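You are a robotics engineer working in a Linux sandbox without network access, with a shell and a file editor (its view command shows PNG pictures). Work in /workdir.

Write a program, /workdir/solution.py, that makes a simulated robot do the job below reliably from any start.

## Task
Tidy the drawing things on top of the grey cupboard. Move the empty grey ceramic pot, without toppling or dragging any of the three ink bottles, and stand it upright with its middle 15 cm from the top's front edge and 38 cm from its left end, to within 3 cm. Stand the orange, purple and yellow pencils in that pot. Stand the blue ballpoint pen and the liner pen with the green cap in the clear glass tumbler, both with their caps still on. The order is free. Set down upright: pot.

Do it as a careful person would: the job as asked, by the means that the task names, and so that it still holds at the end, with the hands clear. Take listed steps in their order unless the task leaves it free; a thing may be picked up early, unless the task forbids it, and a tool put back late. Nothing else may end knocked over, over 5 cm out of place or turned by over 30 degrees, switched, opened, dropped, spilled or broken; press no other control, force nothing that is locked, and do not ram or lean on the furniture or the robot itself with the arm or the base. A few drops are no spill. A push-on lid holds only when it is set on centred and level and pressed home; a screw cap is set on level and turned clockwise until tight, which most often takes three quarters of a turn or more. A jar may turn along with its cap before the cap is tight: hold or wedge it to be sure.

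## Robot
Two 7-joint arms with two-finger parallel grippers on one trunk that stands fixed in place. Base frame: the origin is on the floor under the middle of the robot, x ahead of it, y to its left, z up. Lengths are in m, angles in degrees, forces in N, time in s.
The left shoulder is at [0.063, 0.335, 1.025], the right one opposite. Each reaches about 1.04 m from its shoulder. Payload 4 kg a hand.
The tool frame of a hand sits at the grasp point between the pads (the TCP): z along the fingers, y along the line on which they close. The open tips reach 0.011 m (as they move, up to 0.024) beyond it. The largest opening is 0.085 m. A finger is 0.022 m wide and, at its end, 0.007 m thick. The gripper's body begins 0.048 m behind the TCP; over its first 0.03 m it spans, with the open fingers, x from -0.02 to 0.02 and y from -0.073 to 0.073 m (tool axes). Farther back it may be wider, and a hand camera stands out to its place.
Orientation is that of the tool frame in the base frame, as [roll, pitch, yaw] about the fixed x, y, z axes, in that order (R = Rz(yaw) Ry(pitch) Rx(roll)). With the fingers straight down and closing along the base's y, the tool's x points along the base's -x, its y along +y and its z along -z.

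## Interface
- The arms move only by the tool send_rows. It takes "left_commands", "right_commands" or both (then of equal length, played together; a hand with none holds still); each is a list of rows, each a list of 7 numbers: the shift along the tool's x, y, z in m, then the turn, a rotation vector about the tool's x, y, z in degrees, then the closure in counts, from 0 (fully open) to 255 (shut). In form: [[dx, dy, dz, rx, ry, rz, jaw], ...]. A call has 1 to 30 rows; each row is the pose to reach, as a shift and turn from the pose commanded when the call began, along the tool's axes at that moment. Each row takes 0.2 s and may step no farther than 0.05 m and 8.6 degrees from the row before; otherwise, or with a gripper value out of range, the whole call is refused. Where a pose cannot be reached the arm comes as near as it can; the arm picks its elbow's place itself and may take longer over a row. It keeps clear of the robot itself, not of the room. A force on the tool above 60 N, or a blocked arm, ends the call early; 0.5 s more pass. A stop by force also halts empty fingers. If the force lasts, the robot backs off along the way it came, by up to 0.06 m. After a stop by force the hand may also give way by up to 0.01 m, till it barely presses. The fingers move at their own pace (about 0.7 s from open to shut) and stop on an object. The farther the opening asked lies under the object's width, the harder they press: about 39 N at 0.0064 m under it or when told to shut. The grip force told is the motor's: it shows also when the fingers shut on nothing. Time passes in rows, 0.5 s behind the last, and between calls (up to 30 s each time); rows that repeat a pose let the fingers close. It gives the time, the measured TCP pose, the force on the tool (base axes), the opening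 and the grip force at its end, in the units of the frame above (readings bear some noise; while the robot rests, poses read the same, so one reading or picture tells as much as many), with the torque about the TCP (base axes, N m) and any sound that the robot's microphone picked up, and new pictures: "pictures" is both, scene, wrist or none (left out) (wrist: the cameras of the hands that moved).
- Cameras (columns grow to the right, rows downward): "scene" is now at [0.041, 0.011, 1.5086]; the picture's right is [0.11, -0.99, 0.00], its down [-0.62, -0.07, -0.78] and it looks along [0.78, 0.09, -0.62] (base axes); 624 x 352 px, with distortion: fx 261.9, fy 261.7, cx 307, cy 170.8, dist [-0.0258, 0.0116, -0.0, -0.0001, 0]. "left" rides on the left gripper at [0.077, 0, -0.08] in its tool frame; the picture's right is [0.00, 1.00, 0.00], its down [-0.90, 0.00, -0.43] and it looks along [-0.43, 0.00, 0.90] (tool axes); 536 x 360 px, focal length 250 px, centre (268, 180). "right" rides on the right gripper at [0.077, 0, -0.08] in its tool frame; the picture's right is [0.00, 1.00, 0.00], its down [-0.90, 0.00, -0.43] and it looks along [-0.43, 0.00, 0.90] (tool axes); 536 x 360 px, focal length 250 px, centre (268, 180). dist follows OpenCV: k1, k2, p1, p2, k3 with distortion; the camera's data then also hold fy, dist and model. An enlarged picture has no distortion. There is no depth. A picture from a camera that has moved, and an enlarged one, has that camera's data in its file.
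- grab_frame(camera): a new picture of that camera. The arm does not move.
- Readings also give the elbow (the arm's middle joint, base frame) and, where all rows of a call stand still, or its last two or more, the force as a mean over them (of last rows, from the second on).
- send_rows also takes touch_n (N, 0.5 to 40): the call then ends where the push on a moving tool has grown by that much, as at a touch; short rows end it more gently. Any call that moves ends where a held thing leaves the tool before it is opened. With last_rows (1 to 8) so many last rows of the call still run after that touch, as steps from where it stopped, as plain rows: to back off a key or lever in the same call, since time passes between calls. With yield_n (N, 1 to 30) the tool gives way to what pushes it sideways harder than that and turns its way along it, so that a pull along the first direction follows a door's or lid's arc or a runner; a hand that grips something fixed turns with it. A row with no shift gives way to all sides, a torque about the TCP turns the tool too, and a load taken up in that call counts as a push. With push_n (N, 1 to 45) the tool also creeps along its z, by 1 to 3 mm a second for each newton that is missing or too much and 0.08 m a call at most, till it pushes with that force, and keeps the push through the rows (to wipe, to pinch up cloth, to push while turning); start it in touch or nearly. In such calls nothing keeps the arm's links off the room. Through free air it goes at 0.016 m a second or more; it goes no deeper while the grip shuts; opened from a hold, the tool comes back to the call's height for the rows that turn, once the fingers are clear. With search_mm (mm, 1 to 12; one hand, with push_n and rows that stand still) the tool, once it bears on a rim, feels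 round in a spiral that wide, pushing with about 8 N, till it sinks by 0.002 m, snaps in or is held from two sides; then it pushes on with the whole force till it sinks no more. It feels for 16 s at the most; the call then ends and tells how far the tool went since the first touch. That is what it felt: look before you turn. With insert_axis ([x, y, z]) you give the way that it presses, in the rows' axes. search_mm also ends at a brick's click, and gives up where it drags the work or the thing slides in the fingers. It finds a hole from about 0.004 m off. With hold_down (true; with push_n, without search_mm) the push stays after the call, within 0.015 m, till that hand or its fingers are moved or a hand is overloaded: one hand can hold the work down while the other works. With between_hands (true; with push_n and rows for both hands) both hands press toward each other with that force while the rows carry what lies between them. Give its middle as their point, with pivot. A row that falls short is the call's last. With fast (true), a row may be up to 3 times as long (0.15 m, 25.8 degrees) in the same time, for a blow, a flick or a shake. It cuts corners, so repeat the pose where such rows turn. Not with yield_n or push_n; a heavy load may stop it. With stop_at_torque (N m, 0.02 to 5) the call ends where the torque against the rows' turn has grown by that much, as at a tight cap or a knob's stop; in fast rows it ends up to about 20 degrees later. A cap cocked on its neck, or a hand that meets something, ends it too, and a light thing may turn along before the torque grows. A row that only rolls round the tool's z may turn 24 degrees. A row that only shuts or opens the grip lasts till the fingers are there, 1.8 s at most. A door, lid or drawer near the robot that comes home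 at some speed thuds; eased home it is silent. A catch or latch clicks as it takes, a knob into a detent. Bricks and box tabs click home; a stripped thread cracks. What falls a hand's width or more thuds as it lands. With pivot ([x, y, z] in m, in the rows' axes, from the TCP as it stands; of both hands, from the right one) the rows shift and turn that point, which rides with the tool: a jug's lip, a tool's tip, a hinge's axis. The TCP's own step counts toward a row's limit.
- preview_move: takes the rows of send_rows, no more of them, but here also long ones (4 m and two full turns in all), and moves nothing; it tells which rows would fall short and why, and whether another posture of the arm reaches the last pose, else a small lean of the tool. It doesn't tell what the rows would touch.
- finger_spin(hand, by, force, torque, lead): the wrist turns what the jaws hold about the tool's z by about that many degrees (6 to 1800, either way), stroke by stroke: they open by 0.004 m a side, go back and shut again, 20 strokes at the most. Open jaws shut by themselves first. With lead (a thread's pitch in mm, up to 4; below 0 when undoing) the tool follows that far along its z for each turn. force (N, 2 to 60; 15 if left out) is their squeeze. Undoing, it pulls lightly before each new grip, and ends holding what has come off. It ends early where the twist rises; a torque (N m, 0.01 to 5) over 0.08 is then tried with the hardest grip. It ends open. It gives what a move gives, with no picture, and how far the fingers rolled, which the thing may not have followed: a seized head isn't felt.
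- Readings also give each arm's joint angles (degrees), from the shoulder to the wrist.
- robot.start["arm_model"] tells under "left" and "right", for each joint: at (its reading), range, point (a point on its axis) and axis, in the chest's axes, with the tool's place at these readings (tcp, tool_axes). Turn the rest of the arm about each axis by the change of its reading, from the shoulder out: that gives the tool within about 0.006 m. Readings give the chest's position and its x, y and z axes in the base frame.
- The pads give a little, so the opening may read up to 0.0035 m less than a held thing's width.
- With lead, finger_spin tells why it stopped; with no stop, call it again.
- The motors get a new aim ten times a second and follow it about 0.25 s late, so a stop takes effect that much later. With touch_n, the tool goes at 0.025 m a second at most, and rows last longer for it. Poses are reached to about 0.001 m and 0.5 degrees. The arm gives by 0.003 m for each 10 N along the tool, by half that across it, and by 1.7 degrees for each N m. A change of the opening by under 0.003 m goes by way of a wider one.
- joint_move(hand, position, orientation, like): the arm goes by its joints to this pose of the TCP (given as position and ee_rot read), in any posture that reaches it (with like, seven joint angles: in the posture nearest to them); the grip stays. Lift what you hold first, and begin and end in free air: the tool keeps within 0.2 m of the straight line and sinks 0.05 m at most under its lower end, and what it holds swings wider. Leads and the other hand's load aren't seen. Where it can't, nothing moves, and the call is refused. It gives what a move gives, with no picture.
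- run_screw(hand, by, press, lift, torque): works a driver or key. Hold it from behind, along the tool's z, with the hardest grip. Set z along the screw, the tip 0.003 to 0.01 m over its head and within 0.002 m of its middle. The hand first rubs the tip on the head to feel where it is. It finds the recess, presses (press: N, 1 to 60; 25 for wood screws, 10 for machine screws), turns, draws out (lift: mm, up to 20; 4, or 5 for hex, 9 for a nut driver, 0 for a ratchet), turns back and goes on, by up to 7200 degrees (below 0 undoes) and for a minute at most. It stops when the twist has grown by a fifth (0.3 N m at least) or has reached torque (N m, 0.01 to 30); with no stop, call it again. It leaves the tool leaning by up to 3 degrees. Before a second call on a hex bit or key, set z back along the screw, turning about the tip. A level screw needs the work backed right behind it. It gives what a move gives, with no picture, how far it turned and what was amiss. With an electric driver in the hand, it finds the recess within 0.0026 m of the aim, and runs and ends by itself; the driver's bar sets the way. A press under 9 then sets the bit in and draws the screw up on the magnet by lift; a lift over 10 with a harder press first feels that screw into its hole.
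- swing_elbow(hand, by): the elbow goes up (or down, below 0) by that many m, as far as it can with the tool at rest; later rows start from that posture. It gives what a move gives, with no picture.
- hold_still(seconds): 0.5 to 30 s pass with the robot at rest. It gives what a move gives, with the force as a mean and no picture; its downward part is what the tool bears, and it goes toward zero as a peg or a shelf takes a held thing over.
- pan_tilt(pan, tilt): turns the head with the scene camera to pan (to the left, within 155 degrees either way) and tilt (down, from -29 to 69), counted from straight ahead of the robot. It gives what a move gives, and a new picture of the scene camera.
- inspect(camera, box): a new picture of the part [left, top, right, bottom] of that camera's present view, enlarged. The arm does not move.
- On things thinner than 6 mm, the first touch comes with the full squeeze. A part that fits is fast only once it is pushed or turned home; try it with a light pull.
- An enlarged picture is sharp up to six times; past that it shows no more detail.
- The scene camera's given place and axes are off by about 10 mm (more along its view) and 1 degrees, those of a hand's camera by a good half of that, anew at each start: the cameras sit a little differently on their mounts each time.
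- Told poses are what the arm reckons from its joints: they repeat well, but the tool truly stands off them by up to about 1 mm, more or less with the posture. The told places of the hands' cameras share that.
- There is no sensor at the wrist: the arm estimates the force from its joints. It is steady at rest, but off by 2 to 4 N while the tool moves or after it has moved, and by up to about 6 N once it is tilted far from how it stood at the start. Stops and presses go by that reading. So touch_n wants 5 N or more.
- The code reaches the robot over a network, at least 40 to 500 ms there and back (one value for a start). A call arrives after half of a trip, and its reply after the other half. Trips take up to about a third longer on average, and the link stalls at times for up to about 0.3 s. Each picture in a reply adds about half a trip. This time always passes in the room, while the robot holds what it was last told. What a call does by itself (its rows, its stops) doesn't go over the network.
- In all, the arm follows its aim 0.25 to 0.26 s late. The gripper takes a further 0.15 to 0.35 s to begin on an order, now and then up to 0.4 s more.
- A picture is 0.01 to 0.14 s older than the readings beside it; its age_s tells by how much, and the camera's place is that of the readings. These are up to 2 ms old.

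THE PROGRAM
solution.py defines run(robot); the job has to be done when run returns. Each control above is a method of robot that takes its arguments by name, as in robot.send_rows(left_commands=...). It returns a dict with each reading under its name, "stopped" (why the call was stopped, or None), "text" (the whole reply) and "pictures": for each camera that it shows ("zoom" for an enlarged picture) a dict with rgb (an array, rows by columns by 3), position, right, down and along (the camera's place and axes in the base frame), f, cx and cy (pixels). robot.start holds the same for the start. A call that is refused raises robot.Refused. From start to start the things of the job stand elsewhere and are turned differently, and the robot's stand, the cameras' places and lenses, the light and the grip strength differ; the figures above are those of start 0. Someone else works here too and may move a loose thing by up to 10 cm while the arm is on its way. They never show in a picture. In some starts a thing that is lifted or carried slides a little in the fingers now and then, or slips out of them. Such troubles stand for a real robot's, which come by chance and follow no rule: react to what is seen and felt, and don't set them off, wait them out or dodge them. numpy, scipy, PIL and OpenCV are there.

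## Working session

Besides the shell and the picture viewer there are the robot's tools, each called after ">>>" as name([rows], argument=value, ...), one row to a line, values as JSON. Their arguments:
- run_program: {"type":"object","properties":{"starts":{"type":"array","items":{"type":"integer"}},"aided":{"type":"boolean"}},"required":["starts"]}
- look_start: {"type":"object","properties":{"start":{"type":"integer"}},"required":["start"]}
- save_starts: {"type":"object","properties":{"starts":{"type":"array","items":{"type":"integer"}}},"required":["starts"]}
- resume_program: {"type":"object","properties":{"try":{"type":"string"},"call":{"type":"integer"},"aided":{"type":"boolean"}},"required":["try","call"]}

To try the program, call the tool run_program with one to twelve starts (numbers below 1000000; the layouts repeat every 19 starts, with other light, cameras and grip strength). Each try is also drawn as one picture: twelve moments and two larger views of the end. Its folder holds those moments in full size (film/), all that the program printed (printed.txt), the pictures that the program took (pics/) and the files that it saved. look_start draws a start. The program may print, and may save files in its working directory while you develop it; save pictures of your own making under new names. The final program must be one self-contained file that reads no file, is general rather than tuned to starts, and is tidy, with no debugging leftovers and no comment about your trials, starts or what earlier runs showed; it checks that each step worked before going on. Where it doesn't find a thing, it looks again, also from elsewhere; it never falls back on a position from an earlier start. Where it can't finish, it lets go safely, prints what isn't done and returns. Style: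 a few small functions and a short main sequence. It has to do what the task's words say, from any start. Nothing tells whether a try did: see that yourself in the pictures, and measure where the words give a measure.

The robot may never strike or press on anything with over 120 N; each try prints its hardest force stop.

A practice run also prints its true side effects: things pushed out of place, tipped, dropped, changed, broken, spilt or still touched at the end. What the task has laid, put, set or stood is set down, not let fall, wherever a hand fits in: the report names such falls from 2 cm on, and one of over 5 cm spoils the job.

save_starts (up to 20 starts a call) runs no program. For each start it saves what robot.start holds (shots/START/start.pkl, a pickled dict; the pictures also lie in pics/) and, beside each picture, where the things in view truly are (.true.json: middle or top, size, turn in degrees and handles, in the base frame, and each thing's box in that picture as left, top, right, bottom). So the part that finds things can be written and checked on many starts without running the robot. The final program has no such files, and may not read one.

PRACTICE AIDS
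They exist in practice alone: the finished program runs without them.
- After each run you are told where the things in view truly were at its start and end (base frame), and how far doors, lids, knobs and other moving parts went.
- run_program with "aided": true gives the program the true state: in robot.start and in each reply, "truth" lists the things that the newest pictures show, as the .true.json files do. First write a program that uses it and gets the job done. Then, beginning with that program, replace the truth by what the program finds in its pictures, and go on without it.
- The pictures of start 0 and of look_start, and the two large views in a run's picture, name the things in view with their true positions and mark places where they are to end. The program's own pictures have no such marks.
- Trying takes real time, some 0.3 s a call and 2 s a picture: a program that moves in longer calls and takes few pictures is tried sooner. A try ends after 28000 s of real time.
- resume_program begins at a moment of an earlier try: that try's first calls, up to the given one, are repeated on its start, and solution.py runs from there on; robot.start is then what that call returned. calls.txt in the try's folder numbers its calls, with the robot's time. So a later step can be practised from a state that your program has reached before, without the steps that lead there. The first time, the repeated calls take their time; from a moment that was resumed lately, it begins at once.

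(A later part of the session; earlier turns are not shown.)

>>> run_program(starts=[0])

```text
start 0: the program ran to its end; ended at 18 s after 17 calls; force stops 0; side effects: none; picture: runs/003_start0/film.png
truly, at the start (base frame, m): pen pot middle [0.78, 0.02, 0.945], turned 180.0 degrees; art cupboard top top [0.705, 0.0, 0.9], turned -90.0 degrees; coloured pencil middle [0.677, -0.11, 0.903], turned -90.0 degrees; coloured pencil middle [0.677, -0.17, 0.903], turned -90.0 degrees; coloured pencil middle [0.671, -0.23, 0.903], turned -90.0 degrees; liner pen middle [0.664, 0.13, 0.904], turned -90.0 degrees; brush glass middle [0.825, 0.235, 0.946], turned -136.0 degrees; ballpoint pen middle [0.6, 0.283, 0.904], turned -90.0 degrees; red ink bottle middle [0.78, 0.09, 0.93], turned 180.0 degrees; blue ink bottle middle [0.78, -0.05, 0.93], turned 180.0 degrees; brown ink bottle middle [0.78, -0.11, 0.93], turned 180.0 degrees; pen cap middle [0.601, 0.354, 0.905], turned -90.0 degrees; spray bottle trigger middle [0.78, -0.214, 1.125], turned to -0.0 degrees (shut 0.0, open 20.0)
truly, at the end (base frame, m): pen pot middle [0.78, 0.02, 0.945], turned 180.0 degrees; art cupboard top top [0.705, 0.0, 0.9], turned -90.0 degrees; coloured pencil middle [0.677, -0.11, 0.903], turned -90.0 degrees; coloured pencil middle [0.677, -0.17, 0.903], turned -90.0 degrees; coloured pencil middle [0.671, -0.23, 0.903], turned -90.0 degrees; liner pen middle [0.664, 0.13, 0.904], turned -90.0 degrees; brush glass middle [0.825, 0.235, 0.946], turned -136.0 degrees; ballpoint pen middle [0.6, 0.283, 0.904], turned -90.0 degrees; red ink bottle middle [0.78, 0.09, 0.93], turned 180.0 degrees; blue ink bottle middle [0.78, -0.05, 0.93], turned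 180.0 degrees; brown ink bottle middle [0.78, -0.11, 0.93], turned 180.0 degrees; pen cap middle [0.717, 0.13, 0.904], turned -90.0 degrees; ink bottle cap middle [0.78, 0.09, 0.957], turned 180.0 degrees; pen cap middle [0.601, 0.354, 0.905], turned -90.0 degrees; ink bottle cap middle [0.78, -0.05, 0.957], turned 180.0 degrees; ink bottle cap middle [0.6, -0.6, 0.937], turned -90.0 degrees
truly, parts that move: spray bottle trigger turns from 0 (shut) to 20 (open) degrees: -0 at the start, -0 to -0 on the way, -0 at the end
 by 0.001 m and 7.0 degrees; another posture of the arm reaches the last pose)', 'pictures': {}}
time: 16.9
left_position: [0.5994, 0.1993, 1.1494]
left_ee_rot: [168.3, 12.7, 128.5]
left_wrist_force: [0.0, 1.6, -0.4]
left_moment: [-0.28, -0.15, -0.01]
left_width: 0.0848
left_gripper_force: 0.0
left_joint angles: [162.2, -59.0, 58.8, 65.3, 84.9, 117.3, 175.3]
left_elbow: [0.4029, 0.432, 1.2459]
left hand out of reach, approached as far as the arm can: row 5 (row 5: joint 6, 7 at its end (1 is at the shoulder); short by 0.001 m and 7.0 degrees)
right_position: [0.3501, -0.4498, 1.1994]
right_ee_rot: [-179.8, -0.1, -170.0]
right_wrist_force: [1.2, -0.4, 1.1]
right_moment: [0.08, 0.11, 0.1]
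right_width: 0.0852
right_gripper_force: 0.0
right_joint angles: [89.7, -29.0, 67.0, 79.1, 28.7, 110.7, 175.4]
right_elbow: [0.068, -0.5291, 1.395]
left joints allow a turn about the tool's z of: [0.0, -360.0]
chest position: [-0.0, 0.0, 1.0247]
chest axes: [[1.0, 0.0, 0.0], [0.0, 1.0, 0.0], [0.0, 0.0, 1.0]]
head pan, tilt: [0.1, 42.1]
PREVIEW {'stopped': None, 'text': 'left hand would fall short: row 1, 2, 3, 4, 5, 6, 7, 8, 9, 10, 11, 12, 13, 14, 15, 16, 17, 18, 19 (row 1: joint 6, 7 at its end (1 is at the shoulder); short by 0.001 m and 7.0 degrees; another posture of the arm reaches the last pose)', 'left hand would fall short': 'row 1, 2, 3, 4, 5, 6, 7, 8, 9, 10, 11, 12, 13, 14, 15, 16, 17, 18, 19 (row 1: joint 6, 7 at its end (1 is at the shoulder); short by 0.001 m and 7.0 degrees; another posture of the arm reaches the last pose)', 'pictures': {}}
time: 17.7
left_position: [0.5985, 0.1986, 1.1489]
left_ee_rot: [168.0, 12.3, 128.2]
left_wrist_force: [0.2, 1.5, -0.3]
left_moment: [-0.21, -0.12, 0.03]
left_width: 0.0848
left_gripper_force: 0.0
left_joint angles: [162.3, -58.9, 59.1, 65.4, 84.8, 117.4, 175.3]
left_elbow: [0.403, 0.431, 1.2471]
left hand out of reach, approached as far as the arm can: row 1 (row 1: joint 6, 7 at its end (1 is at the shoulder); short by 0.001 m and 7.0 degrees)
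right_position: [0.3501, -0.4497, 1.1994]
right_ee_rot: [-179.8, -0.1, -170.0]
right_wrist_force: [1.5, -0.2, 0.3]
right_moment: [0.05, 0.13, 0.11]
right_width: 0.0852
right_gripper_force: 0.1
right_joint angles: [89.7, -29.0, 67.1, 79.1, 28.7, 110.7, 175.4]
right_elbow: [0.068, -0.529, 1.3959]
left joints allow a turn about the tool's z of: [0.0, -360.0]
chest position: [-0.0, 0.0, 1.0247]
chest axes: [[1.0, 0.0, 0.0], [0.0, 1.0, 0.0], [0.0, 0.0, 1.0]]
head pan, tilt: [0.1, 42.1]
```

```bash
cd /workdir; ls -R runs/003_start0; cat runs/003_start0/calls.txt; grep -v -E "chest|moment|head pan" runs/003_start0/printed.txt | cut -c1-400 | head -90
```

```text
runs/003_start0:
calls.txt
film
film.png
log.pkl
pics
printed.txt
solution.py

runs/003_start0/film:
00_0s.png
01_0s.png
02_8s.png
03_8s.png
04_9s.png
05_9s.png
06_15s.png
07_15s.png
08_18s.png
09_18s.png
10_18s.png
11_18s.png

runs/003_start0/pics:
000_left.json
000_left.png
000_right.json
000_right.png
000_scene.json
000_scene.png
006_scene.json
006_scene.png
007_zoom.json
007_zoom.png
008_zoom.json
008_zoom.png
009_zoom.json
009_zoom.png
011_left.json
011_left.png
012_zoom.json
012_zoom.png
014_left.json
014_left.png
017_left.json
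017_left.png
019_left.json
019_left.png
019_scene.json
019_scene.png
1 0.1 s preview_move
2 3.3 s send_rows
3 3.4 s preview_move
4 7.9 s send_rows
5 9.0 s pan_tilt
6 9.1 s inspect
7 9.2 s inspect
8 9.3 s inspect
9 9.4 s preview_move
10 12.5 s send_rows
11 12.6 s inspect
12 12.7 s preview_move
13 14.9 s send_rows
14 15.0 s preview_move
15 16.9 s send_rows
16 16.9 s preview_move
17 17.7 s send_rows
/workdir/runs/003_start0 3.13.15 (main, Aug  5 2026, 12:25:43) [GCC 15.3.0] ['.link', 'solution.py', 'printed.txt', 'pics']
PREVIEW {'stopped': None, 'text': 'every row is in reach', 'every row is in reach': '', 'pictures': {}}
time: 3.3
left_position: [0.35, 0.4508, 1.1991]
left_ee_rot: [180.0, -0.2, 170.2]
left_wrist_force: [-0.1, -1.9, -0.7]
left_width: 0.0852
left_gripper_force: 0.1
left_joint angles: [89.9, -29.1, 67.4, 78.9, 28.6, 110.8, 175.3]
left_elbow: [0.0688, 0.5302, 1.395]
right_position: [0.352, -0.1322, 1.211]
right_ee_rot: [-180.0, 0.0, -179.9]
right_wrist_force: [0.9, -0.3, 1.1]
right_width: 0.0852
right_gripper_force: 0.1
right_joint angles: [32.2, 6.6, -2.1, 69.1, 0.2, 104.3, 145.9]
right_elbow: [0.104, -0.3089, 1.4429]
left joints allow a turn about the tool's z of: [10.0, -360.0]
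PREVIEW {'stopped': None, 'text': 'every row is in reach', 'every row is in reach': '', 'pictures': {}}
time: 7.9
left_position: [0.3498, 0.45, 1.1994]
left_ee_rot: [179.9, -0.2, 170.3]
left_wrist_force: [-1.0, -0.3, -1.2]
left_width: 0.0852
left_gripper_force: 0.0
left_joint angles: [89.7, -29.0, 67.2, 79.0, 28.6, 110.8, 175.2]
left_elbow: [0.0679, 0.529, 1.3959]
right_position: [0.3506, -0.45, 1.1998]
right_ee_rot: [179.8, 0.0, -169.9]
right_wrist_force: [-1.1, -0.1, 0.3]
right_width: 0.0852
right_gripper_force: 0.1
right_joint angles: [89.9, -29.3, 67.2, 78.8, 28.6, 110.8, 175.5]
right_elbow: [0.0689, -0.5299, 1.3951]
right joints allow a turn about the tool's z of: [360.0, -10.0]
time: 9.0
left_position: [0.3498, 0.4498, 1.1995]
left_ee_rot: [179.8, -0.2, 170.3]
left_wrist_force: [-0.9, -0.1, -1.3]
left_width: 0.0852
left_gripper_force: 0.0
left_joint angles: [89.7, -28.9, 67.2, 79.0, 28.6, 110.8, 175.2]
left_elbow: [0.0681, 0.5279, 1.396]
right_position: [0.3503, -0.4499, 1.2002]
right_ee_rot: [-179.8, -0.1, -170.0]
right_wrist_force: [-0.7, 0.2, -0.2]
right_width: 0.0852
right_gripper_force: 0.1
right_joint angles: [89.8, -29.0, 67.1, 78.9, 28.7, 110.8, 175.4]
right_elbow: [0.069, -0.5289, 1.3962]
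2.36 times; it has an f, cx and cy of its own dict_keys(['stopped', 'text', '2.36 times; it has an f, cx and cy of its own', 'pictures']) {'position': array([3.8700e-02, 1.0000e-04, 1.5029e+00]), 'right': array([ 0.0013, -1.    ,  0.    ]), 'down': array([-0.6702, -0.0009, -0.7422]), 'along': array([ 0.7422,  0.001 , -0.6702]), 'f': 618.6, 'cx': 304.6, 'cy': 168.6, 'age_s': 0.021} (350, 624, 3)
5.62 times; it has an f, cx and cy of its own dict_keys(['stopped', 'text', '5.62 times; it has an f, cx and cy of its own', 'pictures']) {'position': array([3.8700e-02, 1.0000e-04, 1.5029e+00]), 'right': array([ 0.0013, -1.    ,  0.    ]), 'down': array([-0.6702, -0.0009, -0.7422]), 'along': array([ 0.7422,  0.001 , -0.6702]), 'f': 1470.6, 'cx': 605.4, 'cy': 286.9, 'age_s': 0.044} (350, 624, 3)
5.62 times; it has an f, cx and cy of its own dict_keys(['stopped', 'text', '5.62 times; it has an f, cx and cy of its own', 'pictures']) {'position': array([3.8700e-02, 1.0000e-04, 1.5029e+00]), 'right': array([ 0.0013, -1.    ,  0.    ]), 'down': array([-0.6702, -0.0009, -0.7422]), 'along': array([ 0.7422,  0.0009, -0.6702]), 'f': 1472.6, 'cx': 97.1, 'cy': 286.8, 'age_s': 0.045} (350, 624, 3)
PREVIEW {'stopped': None, 'text': 'every row is in reach', 'every row is in reach': '', 'pictures': {}}
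time: 12.5
left_position: [0.5986, 0.1996, 1.152]
left_ee_rot: [179.9, 10.1, 159.8]
left_wrist_force: [-0.9, 1.3, 0.1]
left_width: 0.0852
left_gripper_force: 0.1
left_joint angles: [161.4, -39.8, 104.6, 54.2, 43.9, 99.0, 163.6]
left_elbow: [0.3148, 0.4019, 1.352]
right_position: [0.3501, -0.4498, 1.1994]
right_ee_rot: [-179.9, -0.1, -170.0]
right_wrist_force: [1.4, 0.4, -0.5]
right_width: 0.0852
right_gripper_force: 0.1
right_joint angles: [89.7, -29.0, 67.1, 79.1, 28.7, 110.7, 175.4]
right_elbow: [0.0683, -0.5289, 1.3951]
left joints allow a turn about the tool's z of: [20.0, -350.0]
2.00 times; it has an f, cx and cy of its own
PREVIEW {'stopped': None, 'text': 'every row is in reach', 'every row is in reach': '', 'pictures': {}}
time: 14.9
left_position: [0.5999, 0.1992, 1.1503]
left_ee_rot: [-179.7, 10.3, 159.9]
left_wrist_force: [-1.0, 1.1, -0.3]
left_width: 0.0
left_gripper_force: 29.0
left_joint angles: [161.1, -40.0, 104.3, 54.4, 43.8, 98.6, 163.5]
left_elbow: [0.315, 0.4029, 1.3512]
right_position: [0.3501, -0.4498, 1.1994]
right_ee_rot: [-179.8, -0.1, -170.0]
right_wrist_force: [0.7, 0.1, 1.0]
right_width: 0.0852
right_gripper_force: 0.0
right_joint angles: [89.7, -29.0, 67.1, 79.1, 28.7, 110.7, 175.4]
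right_elbow: [0.0682, -0.5289, 1.3961]
left joints allow a turn about the tool's z of: [20.0, -350.0]
PREVIEW {'stopped': None, 'text': 'left hand would fall short: row 5, 6, 7, 8, 9, 10, 11, 12 (row 5: joint 6, 7 at its end (1 is at the shoulder); short by 0.001 m and 7.0 degrees; another posture of the arm reaches the last pose)', 'left hand would fall short': 'row 5, 6, 7, 8, 9, 10, 11, 12 (row 5: joint 6, 7 at its end (1 is at the shoulder); short by 0.001 m and 7.0 degrees; another posture of
time: 16.9
```

View /workdir/runs/003_start0/film.png

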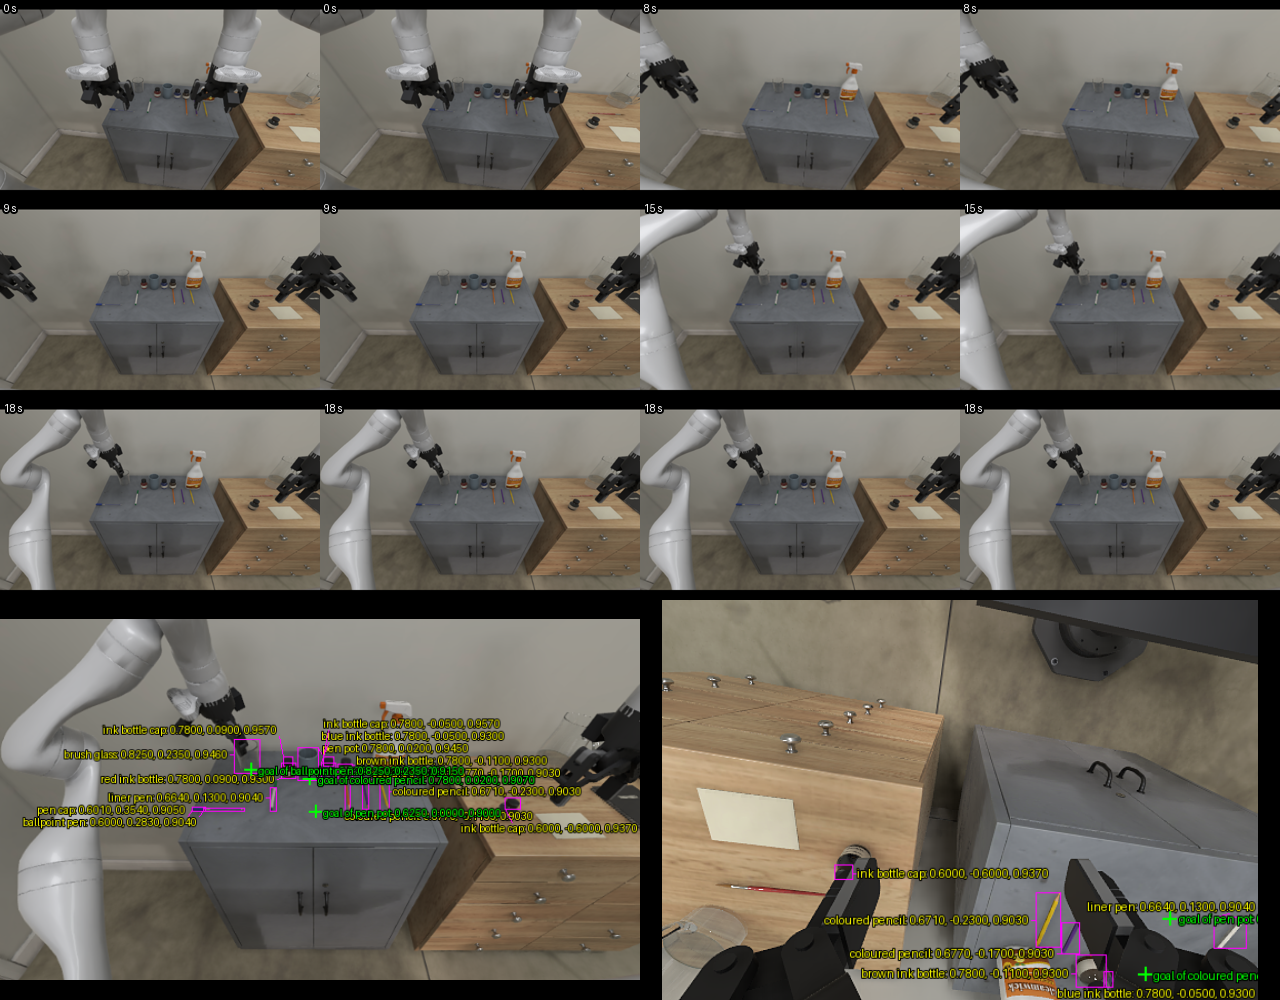

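```bash
cd /workdir; cat > dev/mont.py <<'EOF'
import sys
from PIL import Image
def mont(files, out, cols=2, scale=1):
    ims=[Image.open(f).convert('RGB') for f in files]
    w=max(i.width for i in ims); h=max(i.height for i in ims)
    rows=(len(ims)+cols-1)//cols
    M=Image.new('RGB',(w*cols,h*rows))
    for k,i in enumerate(ims): M.paste(i,(w*(k%cols),h*(k//cols)))
    if scale!=1: M=M.resize((int(M.width*scale),int(M.height*scale)),Image.LANCZOS)
    M.save(out)
if __name__=='__main__':
    mont(sys.argv[3:], 'dev/m.png', int(sys.argv[1]), float(sys.argv[2]))
EOF
cd /workdir; P=runs/003_start0/pics; python3 dev/mont.py 2 1.2 $P/007_zoom.png $P/008_zoom.png $P/009_zoom.png $P/011_left.png $P/012_zoom.png $P/014_left.png
```

```text
(no output)
```

View /workdir/dev/m.png

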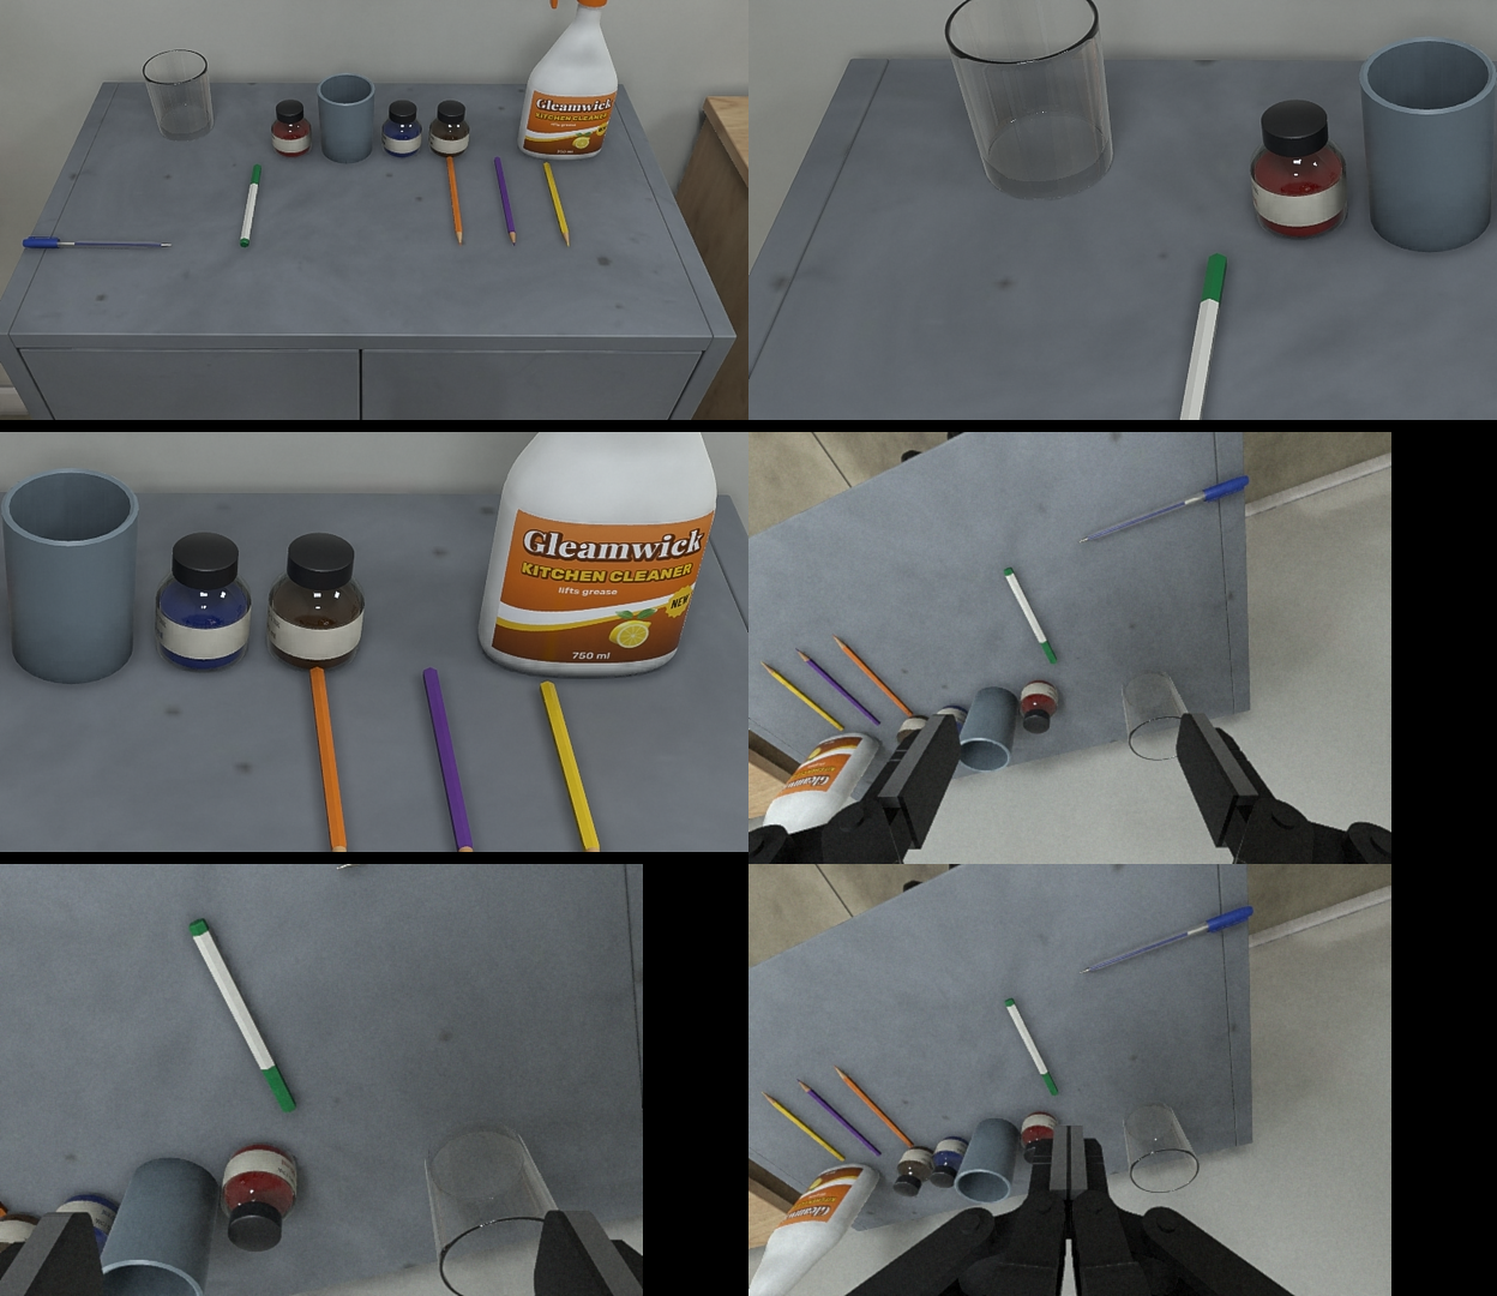

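```bash
cd /workdir; cat > dev/kin.py <<'EOF'
import numpy as np, pickle, time
from scipy.spatial.transform import Rotation as Rot
def rot(v): 
    import cv2
    return cv2.Rodrigues(np.asarray(v,float))[0]
class Arm:
    def __init__(s, start, side):
        m=start['arm_model'][side]
        C=np.array(start['chest axes']).T; c=np.array(start['chest position'])
        s.at=np.radians(m['at']); s.lim=np.radians(m['range'])
        s.pt=np.array(m['point'])@C.T+c; s.ax=np.array(m['axis'])@C.T
        s.ax/=np.linalg.norm(s.ax,axis=1)[:,None]
        s.tcp=C@m['tcp']+c; s.R=C@np.array(m['tool_axes']).T
    def fk(s,q):
        R=np.eye(3); t=np.zeros(3); P=[];A=[]
        for p,a,d in zip(s.pt,s.ax,q-s.at):
            P.append(R@p+t); A.append(R@a)
            r=rot(a*d); t=t+R@(p-r@p); R=R@r
        return R@s.tcp+t, R@s.R, np.array(P), np.array(A)
if __name__=='__main__':
    st=pickle.load(open('shots/0/start.pkl','rb')); log=pickle.load(open('runs/003_start0/log.pkl','rb'))
    for side in ('left','right'):
        a=Arm(st,side)
        for o in log:
            if side+'_position' in o:
                p,R,P,A=a.fk(np.radians(o[side+'_joint angles']))
                print(side,np.round((p-o[side+'_position'])*1000,1), np.round(np.degrees((Rot.from_matrix(R).inv()*Rot.from_euler('xyz',o[side+'_ee_rot'],degrees=True)).as_rotvec()),2))
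    t=time.time()
    for i in range(1000): a.fk(a.at)
    print(time.time()-t)
    print(log[0].keys())
EOF
python3 dev/kin.py; python3 -c "
import cv2,scipy,numpy;print(cv2.__version__,scipy.__version__,numpy.__version__)
import matplotlib"
```

```text
left [ 0.3 -0.6 -0.1] [-0.04 -0.02 -0.03]
left [-0.2 -0.  -0.1] [ 0.   -0.03 -0.05]
left [-0.2 -0.1 -0. ] [-0.   -0.04 -0.05]
left [ 0.2  0.  -0.9] [ 0.03 -0.07  0.02]
left [ 0.  -0.2 -0.4] [ 0.   -0.08 -0.01]
left [ 0.1 -0.8  0.1] [ 0.02  0.05 -0.13]
left [ 0.2 -0.2 -0.1] [-0.06  0.07  0.08]
right [-0.6  0.2 -0.1] [ 0.04 -0.02  0.01]
right [-0.2 -0.3 -0.3] [ 0.05 -0.01  0.03]
right [-0.3  0.  -0.3] [0.03 0.01 0.02]
right [-0.5 -0.3 -0.4] [-0.11 -0.06  0.01]
right [-0.5 -0.3 -0.4] [-0.01 -0.06  0.01]
right [-0.4  0.1 -0.1] [-0.02 -0.02  0.1 ]
right [-0.5 -0.4 -0.4] [-0.01 -0.06  0.01]
0.10959815979003906
dict_keys(['stopped', 'text', 'time', 'left_position', 'left_ee_rot', 'left_wrist_force', 'left_moment', 'left_width', 'left_gripper_force', 'left_joint angles', 'left_elbow', 'right_position', 'right_ee_rot', 'right_wrist_force', 'right_moment', 'right_width', 'right_gripper_force', 'right_joint angles', 'right_elbow', "left joints allow a turn about the tool's z of", 'chest position', 'chest axes', 'head pan, tilt', 'pictures'])
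4.12.0 1.16.1 2.3.5Traceback (most recent call last):
  File "<string>", line 3, in <module>
    import matplotlib
ModuleNotFoundError: No module named 'matplotlib'
```

```bash
cd /workdir; cat > solution.py <<'EOF'
import pickle
import cv2
import numpy as np
from scipy.spatial.transform import Rotation as Rot
UP=np.array([0,0,1.])
def rot(v): return cv2.Rodrigues(np.asarray(v,float))[0]
def rotvec(R): return Rot.from_matrix(R).as_rotvec()
def heading(a): return np.array([np.cos(np.radians(a)),np.sin(np.radians(a)),0])
def aim(az,tilt,roll=0):
    return Rot.from_euler('ZYZ',[az,180-tilt,roll],degrees=True).as_matrix()
class Arm:
    def __init__(s, robot, side):
        start=robot.start; s.robot=robot; s.side=side; s.now=start; s.jaw=0
        m=start['arm_model'][side]
        C=np.array(start['chest axes']).T; c=np.array(start['chest position'])
        s.at=np.radians(m['at']); s.lim=np.radians(m['range'])
        s.pt=np.array(m['point'])@C.T+c; s.ax=np.array(m['axis'])@C.T
        s.ax/=np.linalg.norm(s.ax,axis=1)[:,None]
        s.tcp=C@m['tcp']+c; s.R0=Rot.from_matrix(C@np.array(m['tool_axes']).T).as_matrix()
    def fk(s,q):
        R=np.eye(3); t=np.zeros(3); P=[];A=[]
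        for p,a,d in zip(s.pt,s.ax,q-s.at):
            P.append(R@p+t); A.append(R@a)
            r=rot(a*d); t=t+R@(p-r@p); R=R@r
        return R@s.tcp+t, R@s.R0, np.array(P), np.array(A)
    def ik(s,p,R,q):
        lo,hi=(s.lim+np.radians([8,-8])).T
        q=np.array(q)
        for it in range(120):
            p0,R0,P,A=s.fk(q)
            e=np.r_[p-p0,0.3*rotvec(R@R0.T)]
            J=np.r_[np.cross(A,p0-P).T,0.3*A.T]
            want=np.zeros(7); want[2]=-0.3*q[2]
            want+=np.maximum(lo+0.25-q,0)+np.minimum(hi-0.25-q,0)
            if it>60: want*=0
            dq=want+J.T@np.linalg.solve(J@J.T+1e-4*np.eye(6),e-J@want)
            dq*=min(1,0.3/np.abs(dq).max())
            q=np.clip(q+dq,lo,hi)
            if np.abs(dq).max()<1e-3: break
        return q if np.linalg.norm(e)<1e-3 else None
    def solve(s,p,R):
        best=None
        for j7 in (-2.2,0,2.2):
            az=np.arctan2(p[1]-s.pt[1][1],p[0]-s.pt[1][0])
            q=s.ik(p,R,[az*-np.sign(s.ax[0][2])*-1,0.6,0,1.3,0,1.0,j7])
            if q is not None and (best is None or abs(q[6])+abs(q[2])<abs(best[6])+abs(best[2])): best=q
        return best
    @property
    def p(s): return np.array(s.now[s.side+'_position'])
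    @property
    def R(s): return Rot.from_euler('xyz',s.now[s.side+'_ee_rot'],degrees=True).as_matrix()
    def note(s,o,tag):
        s.now=o; LOG.append((tag,o))
        print(tag,s.side,'t',o['time'],o['stopped'],*[o[s.side+k] for k in ('_position','_ee_rot','_wrist_force','_width','_gripper_force','_joint angles')], [l for l in o['text'].split('\n') if not l.startswith(('left_','right_','time','chest','head','left joints','right joints'))])
        return o
    def swing(s,p,R,tag='swing'):
        q=s.solve(np.array(p),R); print('   ik',None if q is None else np.round(np.degrees(q)))
        return s.note(s.robot.joint_move(hand=s.side,position=list(map(float,p)),orientation=Rot.from_matrix(R).as_euler('xyz',degrees=True).tolist(),like=np.degrees(q).tolist()),tag)
    def line(s,p=None,R=None,jaw=None,step=0.03,tag='line',**kw):
        if jaw is not None: s.jaw=jaw
        p=s.p if p is None else p; R=s.R if R is None else R
        d=s.R.T@(p-s.p); w=np.degrees(rotvec(s.R.T@R))
        n=min(30,int(max(np.linalg.norm(d)/step,np.linalg.norm(w)/6))+1)
        rows=[[*map(float,d*k/n),*map(float,w*k/n),s.jaw] for k in range(1,n+1)]
        return s.note(s.robot.send_rows(**{s.side+'_commands':rows},**kw),tag)
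LOG=[]
def run(robot):
    try: main(robot)
    finally: pickle.dump((robot.start,LOG),open('log.pkl','wb'))
def zoom(robot,cam,P,half):
    u=P-cam['position']; x=cam['cx']+cam['f']*(u@cam['right'])/(u@cam['along']); y=cam['cy']+cam['f']*(u@cam['down'])/(u@cam['along'])
    o=robot.inspect(camera='scene',box=[int(x-half),int(y-half*.6),int(x+half),int(y+half*.6)]); LOG.append(('zoom',o))
def main(robot):
    L,Rr=Arm(robot,'left'),Arm(robot,'right')
    T=robot.start['truth']; print(type(T), T if isinstance(T,dict) else '')
    things={}
    for t in (T if isinstance(T,list) else sum(T.values(),[])): things.setdefault(t['name'],[]).append(t)
    c=np.array(things['art cupboard top'][0]['top']); top=c[2]
    pot=np.array(things['pen pot'][0]['centre']); glass=np.array(things['brush glass'][0]['centre'])
    for a,sg in ((L,1),(Rr,-1)):
        a.swing([0.5,sg*0.2,1.2],aim(0,5)); a.line(pictures='wrist')
        a.swing([0.6,sg*0.22,1.2],aim(-sg*15,60,180)); a.line(pictures='wrist')
        a.swing([0.45,sg*0.45,1.2],aim(0,50,180))
    cam=robot.pan_tilt(pan=0,tilt=42)['pictures']['scene']
    zoom(robot,cam,c,135)
    # pot
    R=aim(-15,65,180); g=np.array([pot[0],pot[1],top+0.078])
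    L.swing(g-0.07*R[:,2]+0.04*UP,R); L.line(g-0.07*R[:,2],R,pictures='wrist'); L.line(g,R,step=0.01,pictures='wrist'); L.line(g,R,jaw=255)
    L.line(g+0.02*UP,R,step=0.005,pictures='wrist'); zoom(robot,cam,pot,55)
    goal=np.array([c[0]-0.08,c[1],top+0.078])
    L.line(g+0.02*UP-[0.06,0,0],R,step=0.01); L.line(goal+0.02*UP,R,step=0.015)
    L.line(goal+0.004*UP,R,step=0.005);L.line(goal-0.006*UP,R,step=0.001,touch_n=6,tag='touch'); L.line(jaw=0); L.line(goal-0.07*R[:,2]+0.03*UP,R,pictures='wrist')
    L.swing([0.45,0.45,1.2],aim(0,50,180))
    jobs=[(L,c+[-0.105+0.018,0.13,0],0,0.117,glass,0.015,-35,1),(L,c+[-0.105,0.32,0],-90,0.110,glass,0.015,-35,-1),
          (Rr,c+[-0.105+0.03,-0.11,0],0,0.124,goal,0.007,50,1),(Rr,c+[-0.105+0.03,-0.17,0],0,0.124,goal,0.007,50,-1),(Rr,c+[-0.105+0.03,-0.23,0],0,0.113,goal,0.007,50,0)]
    for a,g,az,below,cup,floor,az2,side in jobs:
        R=aim(az,15); tip=0.020
        at=lambda h: g+h*UP-tip*R[:,2]
        a.swing(at(0.15),R); a.line(at(0.07),R,jaw=170,pictures='wrist'); a.line(at(0.012),R,step=0.015,pictures='wrist')
        a.line(at(-0.005),R,step=0.001,touch_n=6,tag='touch')
        p=a.p+0.003*UP
        a.line(p,R); a.line(p,R,jaw=255,tag='shut')
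        a.line(p+[-0.005,0,0.03],R,step=0.01,pictures='wrist')
        hold=R.T@(g+0.004*UP-p); axis=R.T@heading(az)
        a.line(p+[-0.02,0,0.22],R)
        R2=aim(az2,75,180); foot=np.array([cup[0],cup[1],top+floor+0.003])
        place=lambda R2,foot: foot-R2@(hold+below*axis)
        a.swing(place(R2,foot+0.11*UP),R2); a.line(place(R2,foot+0.1*UP),R2,pictures='wrist'); zoom(robot,cam,foot+0.13*UP,70)
        a.line(place(R2,foot+0.004*UP),R2,step=0.008,touch_n=10)
        R3=rot(np.cross(UP,heading(az2+side*70))*np.radians(15))@R2
        a.line(place(R3,foot),R3,step=0.005,pictures='wrist'); zoom(robot,cam,foot+0.08*UP,55)
        a.line(jaw=190); a.line(a.p-0.06*R3[:,2]+0.01*UP,R3,step=0.015,pictures='wrist'); a.line(a.p+0.08*UP)
        a.swing([0.45,0.45*np.sign(a.pt[0][1]),1.2],aim(0,50,180)); zoom(robot,cam,foot+0.08*UP,55)
EOF
python3 - <<'EOF'
import pickle, types, numpy as np, sys
sys.path.insert(0,'/workdir')
from solution import *
r=types.SimpleNamespace(start=pickle.load(open('/workdir/shots/0/start.pkl','rb')))
L,R=Arm(r,'left'),Arm(r,'right')
for a,p,o in [(L,[.5,.2,1.2],(0,5)),(L,[.6,.22,1.2],(-15,60,180)),(L,[.45,.45,1.2],(0,50,180)),(L,[.83,-.03,.978],(-15,65,180)),(L,[.67,.08,.92],(0,15)),(L,[.65,.37,.92],(-90,15)),(L,[.65,.37,1.1],(-90,15)),(L,[.946,.016,1.03],(-35,75,180)),(L,[.946,.016,1.15],(-35,75,180)),(R,[.68,-.28,.92],(0,15)),(R,[.68,-.06,.92],(0,15)),(R,[.66,-.06,1.14],(0,15)),(R,[.625,0,1.03],(50,75,180))]:
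    q=a.solve(np.array(p),aim(*o)); print(a.side,p,o,None if q is None else np.round(np.degrees(q)))
EOF
```

```text
left [0.5, 0.2, 1.2] (0, 5) [ 13.  18.  -7.  56.   4. 101. 161.]
left [0.6, 0.22, 1.2] (-15, 60, 180) [  8.  -2.   0. 109. -25.  15.  27.]
left [0.45, 0.45, 1.2] (0, 50, 180) [-38. -16.   0. 112. -39.  49.  55.]
left [0.83, -0.03, 0.978] (-15, 65, 180) [ 42.  51.  23.  77. -19.  -9.  -2.]
left [0.67, 0.08, 0.92] (0, 15) [ 25.  44.  -0.  67.   8.  56. 151.]
left [0.65, 0.37, 0.92] (-90, 15) [-12.  46.   0.  62. -15.  76. -74.]
left [0.65, 0.37, 1.1] (-90, 15) [-12.  45.  -2.  31. -14. 106. -83.]
left [0.946, 0.016, 1.03] (-35, 75, 180) [ 13.  61.   0.  52.  74. -23. -67.]
left [0.946, 0.016, 1.15] (-35, 75, 180) [ 12.  55.  -0.  42. -67.  24.  72.]
right [0.68, -0.28, 0.92] (0, 15) [ -5.  40. -19.  77.  18.  51. 162.]
right [0.68, -0.06, 0.92] (0, 15) [ 26.  46.  -0.  61.   8.  59. 150.]
right [0.66, -0.06, 1.14] (0, 15) [ 27.  44.  -1.  25.   8.  97. 154.]
right [0.625, 0, 1.03] (50, 75, 180) [ 15.  32.  -0. 117.  45. -51. -22.]
```

>>> run_program(starts=[0], aided=true)

```text
start 0: the program crashed; ended at 74 s after 34 calls; force stops 0; side effects: liner green is still touched; picture: runs/004_start0/film.png
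truly, at the start (base frame, m): pen pot middle [0.78, 0.02, 0.945], turned 180.0 degrees; art cupboard top top [0.705, 0.0, 0.9], turned -90.0 degrees; coloured pencil middle [0.677, -0.11, 0.903], turned -90.0 degrees; coloured pencil middle [0.677, -0.17, 0.903], turned -90.0 degrees; coloured pencil middle [0.671, -0.23, 0.903], turned -90.0 degrees; liner pen middle [0.664, 0.13, 0.904], turned -90.0 degrees; brush glass middle [0.825, 0.235, 0.946], turned -136.0 degrees; ballpoint pen middle [0.6, 0.283, 0.904], turned -90.0 degrees; red ink bottle middle [0.78, 0.09, 0.93], turned 180.0 degrees; blue ink bottle middle [0.78, -0.05, 0.93], turned 180.0 degrees; brown ink bottle middle [0.78, -0.11, 0.93], turned 180.0 degrees; pen cap middle [0.601, 0.354, 0.905], turned -90.0 degrees; spray bottle trigger middle [0.78, -0.214, 1.125], turned to -0.0 degrees (shut 0.0, open 20.0)
truly, at the end (base frame, m): pen pot middle [0.627, 0.0, 0.945], turned -180.0 degrees; art cupboard top top [0.705, 0.0, 0.9], turned -90.0 degrees; coloured pencil middle [0.677, -0.11, 0.903], turned -90.0 degrees; coloured pencil middle [0.677, -0.17, 0.903], turned -90.0 degrees; coloured pencil middle [0.671, -0.23, 0.903], turned -90.0 degrees; liner pen middle [0.644, 0.129, 1.125], turned -91.0 degrees; brush glass middle [0.825, 0.235, 0.946], turned -136.0 degrees; ballpoint pen middle [0.6, 0.283, 0.904], turned -90.0 degrees; red ink bottle middle [0.78, 0.09, 0.93], turned 180.0 degrees; blue ink bottle middle [0.78, -0.05, 0.93], turned 180.0 degrees; brown ink bottle middle [0.78, -0.11, 0.93], turned 180.0 degrees; pen cap middle [0.697, 0.129, 1.125], turned -91.0 degrees; ink bottle cap middle [0.78, 0.09, 0.957], turned 180.0 degrees; ink bottle cap middle [0.78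, -0.05, 0.957], turned 180.0 degrees; pen cap middle [0.601, 0.354, 0.905], turned -90.0 degrees; ink bottle cap middle [0.6, -0.6, 0.937], turned -90.0 degrees
truly, parts that move: spray bottle trigger turns from 0 (shut) to 20 (open) degrees: -0 at the start, -0 to -0 on the way, -0 at the end
.9901] [180.0, 14.9, 180.0] [-1.2, 1.3, 0.9] 0.0284 0.0 [20.3, 30.9, -4.3, 77.1, 9.6, 58.7, 152.3] []
line left t 65.3 None [0.6132, 0.1307, 0.9317] [180.0, 14.9, 180.0] [-1.7, 0.6, 0.3] 0.0288 0.1 [21.1, 33.9, -2.6, 83.3, 9.6, 49.4, 151.4] []
touch left t 68.0 stopped in row 10 (left hand): the force on the tool changed by as much as was asked; the commanded pose now lies on the row's line, as far along as the tool got [0.613, 0.1306, 0.9252] [-180.0, 14.8, -180.0] [-1.8, -0.2, 2.1] 0.0284 0.0 [21.0, 34.3, -2.7, 83.8, 9.8, 48.6, 151.3] ["stopped in row 10 (left hand): the force on the tool changed by as much as was asked; the commanded pose now lies on the row's line, as far along as the tool got"]
line left t 68.9 None [0.6129, 0.1296, 0.9286] [-180.0, 15.4, -180.0] [-2.1, 0.3, -0.4] 0.0288 0.0 [21.3, 33.9, -2.6, 84.1, 10.0, 48.3, 150.9] []
shut left t 70.9 None [0.6131, 0.1309, 0.9284] [-180.0, 14.8, 180.0] [-1.9, 0.2, 3.1] 0.0104 39.0 [20.9, 34.2, -2.8, 83.5, 9.8, 49.1, 151.3] []
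line left t 72.3 None [0.6076, 0.1312, 0.9568] [-180.0, 14.9, 180.0] [-1.6, 0.5, -2.3] 0.0104 38.4 [20.7, 31.8, -3.5, 82.0, 9.7, 52.9, 151.6] []
line left t 74.3 None [0.5924, 0.1303, 1.1482] [180.0, 15.3, -180.0] [-0.9, 0.8, -1.8] 0.0104 39.3 [21.8, 25.7, -3.6, 56.6, 8.0, 83.9, 155.2] []
   ik [-10.  33.   0.  85.  83. -44. -65.]
Traceback (most recent call last):
  File "solution.py", line 68, in run
    try: main(robot)
         ~~~~^^^^^^^
  File "solution.py", line 108, in main
    a.swing(place(R2,foot+0.11*UP),R2); a.line(place(R2,foot+0.1*UP),R2,pictures='wrist'); zoom(robot,cam,foot+0.13*UP,70)
    ~~~~~~~^^^^^^^^^^^^^^^^^^^^^^^^^^^
  File "solution.py", line 58, in swing
    return s.note(s.robot.joint_move(hand=s.side,position=list(map(float,p)),orientation=Rot.from_matrix(R).as_euler('xyz',degrees=True).tolist(),like=np.degrees(q).tolist()),tag)
                  ~~~~~~~~~~~~~~~~~~^^^^^^^^^^^^^^^^^^^^^^^^^^^^^^^^^^^^^^^^^^^^^^^^^^^^^^^^^^^^^^^^^^^^^^^^^^^^^^^^^^^^^^^^^^^^^^^^^^^^^^^^^^^^^^^^^^^^^^^^^^^^^^^^^^^^^^^^^^
Refused: it found no way there; nothing moved
```

```bash
cd /workdir; cut -c1-260 runs/004_start0/printed.txt | head -42; ls runs/004_start0/pics | grep png
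```

```text
<class 'list'> 
   ik [ 13.  18.  -7.  56.   4. 101. 161.]
swing left t 1.7 None [0.5006, 0.2007, 1.2002] [179.9, 4.8, 179.9] [-0.8, 0.4, -0.6] 0.0852 0.1 [13.0, 18.5, -7.1, 56.0, 4.1, 101.1, 161.4] []
line left t 2.5 None [0.5, 0.2002, 1.2003] [179.8, 4.9, 179.9] [-0.4, 0.7, -0.4] 0.0852 0.1 [13.1, 18.4, -7.1, 56.2, 4.1, 100.9, 161.3] []
   ik [  8.  -2.   0. 109. -25.  15.  27.]
swing left t 10.0 None [0.5998, 0.2198, 1.2003] [-179.8, -59.8, -15.3] [-2.1, 0.4, -0.3] 0.0852 0.1 [11.7, -2.4, 3.5, 109.0, -23.5, 15.0, 26.5] []
line left t 10.7 None [0.5999, 0.2197, 1.2001] [-179.8, -59.8, -15.3] [-2.5, 0.7, -0.5] 0.0852 0.1 [11.7, -2.4, 3.5, 108.9, -23.4, 15.0, 26.5] []
   ik [-38. -16.   0. 112. -39.  49.  55.]
swing left t 13.7 None [0.45, 0.4502, 1.1996] [180.0, -50.1, 0.1] [-1.8, 1.9, 0.0] 0.0852 0.0 [-39.8, -16.4, -0.8, 112.0, -40.1, 49.0, 56.2] []
   ik [ 13.  18.  -7.  56.   4. 101. 161.]
swing right t 15.5 None [0.5005, -0.2004, 1.2] [179.9, 5.0, 179.8] [-1.1, 0.4, 0.1] 0.0852 0.0 [12.8, 18.3, -7.1, 56.4, 3.8, 100.7, 161.1] []
line right t 16.3 None [0.5, -0.2001, 1.2002] [179.9, 5.0, 179.8] [-0.9, 0.3, 0.8] 0.0852 0.0 [12.9, 18.2, -7.1, 56.5, 3.9, 100.6, 161.1] []
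   ik [  8.  -2.   0. 109. -25.  15.  27.]
swing right t 23.8 None [0.5998, -0.22, 1.2] [179.7, -60.0, 15.1] [-1.3, 0.2, 1.0] 0.0852 0.0 [11.4, -2.5, 3.1, 109.2, -22.4, 14.5, 25.2] []
line right t 24.5 None [0.5999, -0.2198, 1.1999] [179.7, -60.0, 15.1] [-0.2, 0.3, 1.2] 0.0852 0.1 [11.4, -2.4, 3.1, 109.2, -22.4, 14.5, 25.2] []
   ik [-38. -16.   0. 112. -39.  49.  55.]
swing right t 27.2 None [0.4498, -0.4501, 1.1998] [179.7, -50.1, 0.3] [-1.8, -1.0, 2.5] 0.0852 0.1 [-34.8, -16.5, 2.5, 112.0, -37.9, 47.9, 54.3] []
   ik [ 30.  30.   1. 102. -40. -21.  31.]
swing left t 32.8 None [0.7186, 0.0358, 1.0472] [-180.0, -64.8, -14.8] [-2.8, 2.3, -0.5] 0.0852 0.1 [30.6, 30.3, 1.3, 101.4, -40.6, -20.3, 31.8] []
line left t 33.8 None [0.7191, 0.037, 1.0081] [-179.6, -65.3, -15.4] [-2.9, 2.3, 1.4] 0.0852 0.0 [26.8, 34.5, -3.9, 104.0, -33.1, -27.4, 25.9] []
line left t 36.0 None [0.7805, 0.0195, 0.9779] [-180.0, -64.7, -15.1] [-3.0, 2.6, 0.6] 0.0852 0.2 [26.4, 43.1, -2.1, 92.0, -33.1, -22.9, 26.7] []
line left t 38.0 None [0.7791, 0.02, 0.9786] [179.5, -65.1, -14.6] [-2.8, 2.7, -2.4] 0.0692 38.7 [26.0, 43.0, -2.8, 92.6, -32.4, -23.8, 26.1] []
line left t 40.1 None [0.7803, 0.0206, 0.996] [179.5, -65.1, -14.6] [-2.7, 2.8, -2.6] 0.0692 38.7 [27.0, 41.4, -1.0, 91.7, -34.2, -21.2, 27.4] []
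line left t 42.2 None [0.7194, 0.0195, 0.9992] [-179.4, -65.1, -15.6] [-1.2, 2.9, -3.5] 0.0692 38.6 [30.4, 36.0, -1.4, 102.5, -35.3, -27.4, 26.1] []
line left t 44.1 None [0.625, 0.0, 0.9978] [-179.4, -65.1, -15.6] [-0.5, 1.5, -1.9] 0.0692 38.1 [40.1, 30.5, -1.4, 115.2, -43.1, -36.6, 26.1] []
line left t 46.3 None [0.6252, 0.0004, 0.9824] [179.2, -64.7, -14.3] [-1.8, 0.2, -1.9] 0.0692 38.1 [39.0, 32.2, -2.4, 115.7, -40.8, -38.1, 23.3] []
touch left t 49.0 stopped in row 11 (left hand): the force on the tool changed by as much as was asked; the commanded pose now lies on the row's line, as far along as the tool got [0.6259, -0.0002, 0.9769] [179.8, -65.3, -14.9] [-2.0, 1.1, 0.7] 0.0692 39.0 [38
line left t 50.2 None [0.6255, -0.0001, 0.9768] [179.8, -65.3, -14.9] [-1.9, 1.3, 0.3] 0.0852 0.1 [38.7, 33.3, -3.0, 116.2, -39.7, -40.1, 22.4] []
line left t 51.4 None [0.563, 0.0159, 1.0377] [-179.5, -64.9, -15.2] [-1.3, 1.4, -1.1] 0.0852 0.2 [45.5, 20.3, -0.7, 122.6, -52.9, -36.6, 32.6] []
   ik [-38. -16.   0. 112. -39.  49.  55.]
swing left t 56.5 None [0.4502, 0.4503, 1.2012] [180.0, -50.0, 0.0] [-1.6, 1.2, 0.4] 0.0852 0.1 [-34.7, -16.5, 2.6, 111.7, -37.7, 48.2, 53.9] []
   ik [ 21.  28.  -3.  66.   8.  71. 155.]
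swing left t 62.3 None [0.6127, 0.13, 1.0694] [180.0, 15.0, 180.0] [-1.0, 1.5, 1.8] 0.0852 0.1 [20.7, 28.5, -3.8, 66.3, 8.2, 71.6, 154.5] []
line left t 64.0 None [0.6129, 0.1296, 0.9901] [180.0, 14.9, 180.0] [-1.2, 1.3, 0.9] 0.0284 0.0 [20.3, 30.9, -4.3, 77.1, 9.6, 58.7, 152.3] []
line left t 65.3 None [0.6132, 0.1307, 0.9317] [180.0, 14.9, 180.0] [-1.7, 0.6, 0.3] 0.0288 0.1 [21.1, 33.9, -2.6, 83.3, 9.6, 49.4, 151.4] []
touch left t 68.0 stopped in row 10 (left hand): the force on the tool changed by as much as was asked; the commanded pose now lies on the row's line, as far along as the tool got [0.613, 0.1306, 0.9252] [-180.0, 14.8, -180.0] [-1.8, -0.2, 2.1] 0.0284 0.0 [21.
line left t 68.9 None [0.6129, 0.1296, 0.9286] [-180.0, 15.4, -180.0] [-2.1, 0.3, -0.4] 0.0288 0.0 [21.3, 33.9, -2.6, 84.1, 10.0, 48.3, 150.9] []
shut left t 70.9 None [0.6131, 0.1309, 0.9284] [-180.0, 14.8, 180.0] [-1.9, 0.2, 3.1] 0.0104 39.0 [20.9, 34.2, -2.8, 83.5, 9.8, 49.1, 151.3] []
line left t 72.3 None [0.6076, 0.1312, 0.9568] [-180.0, 14.9, 180.0] [-1.6, 0.5, -2.3] 0.0104 38.4 [20.7, 31.8, -3.5, 82.0, 9.7, 52.9, 151.6] []
line left t 74.3 None [0.5924, 0.1303, 1.1482] [180.0, 15.3, -180.0] [-0.9, 0.8, -1.8] 0.0104 39.3 [21.8, 25.7, -3.6, 56.6, 8.0, 83.9, 155.2] []
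   ik [-10.  33.   0.  85.  83. -44. -65.]
Traceback (most recent call last):
000_left.png
000_right.png
000_scene.png
002_left.png
005_left.png
009_right.png
012_right.png
014_scene.png
015_zoom.png
017_left.png
019_left.png
021_left.png
023_zoom.png
030_left.png
036_left.png
037_left.png
042_left.png
```

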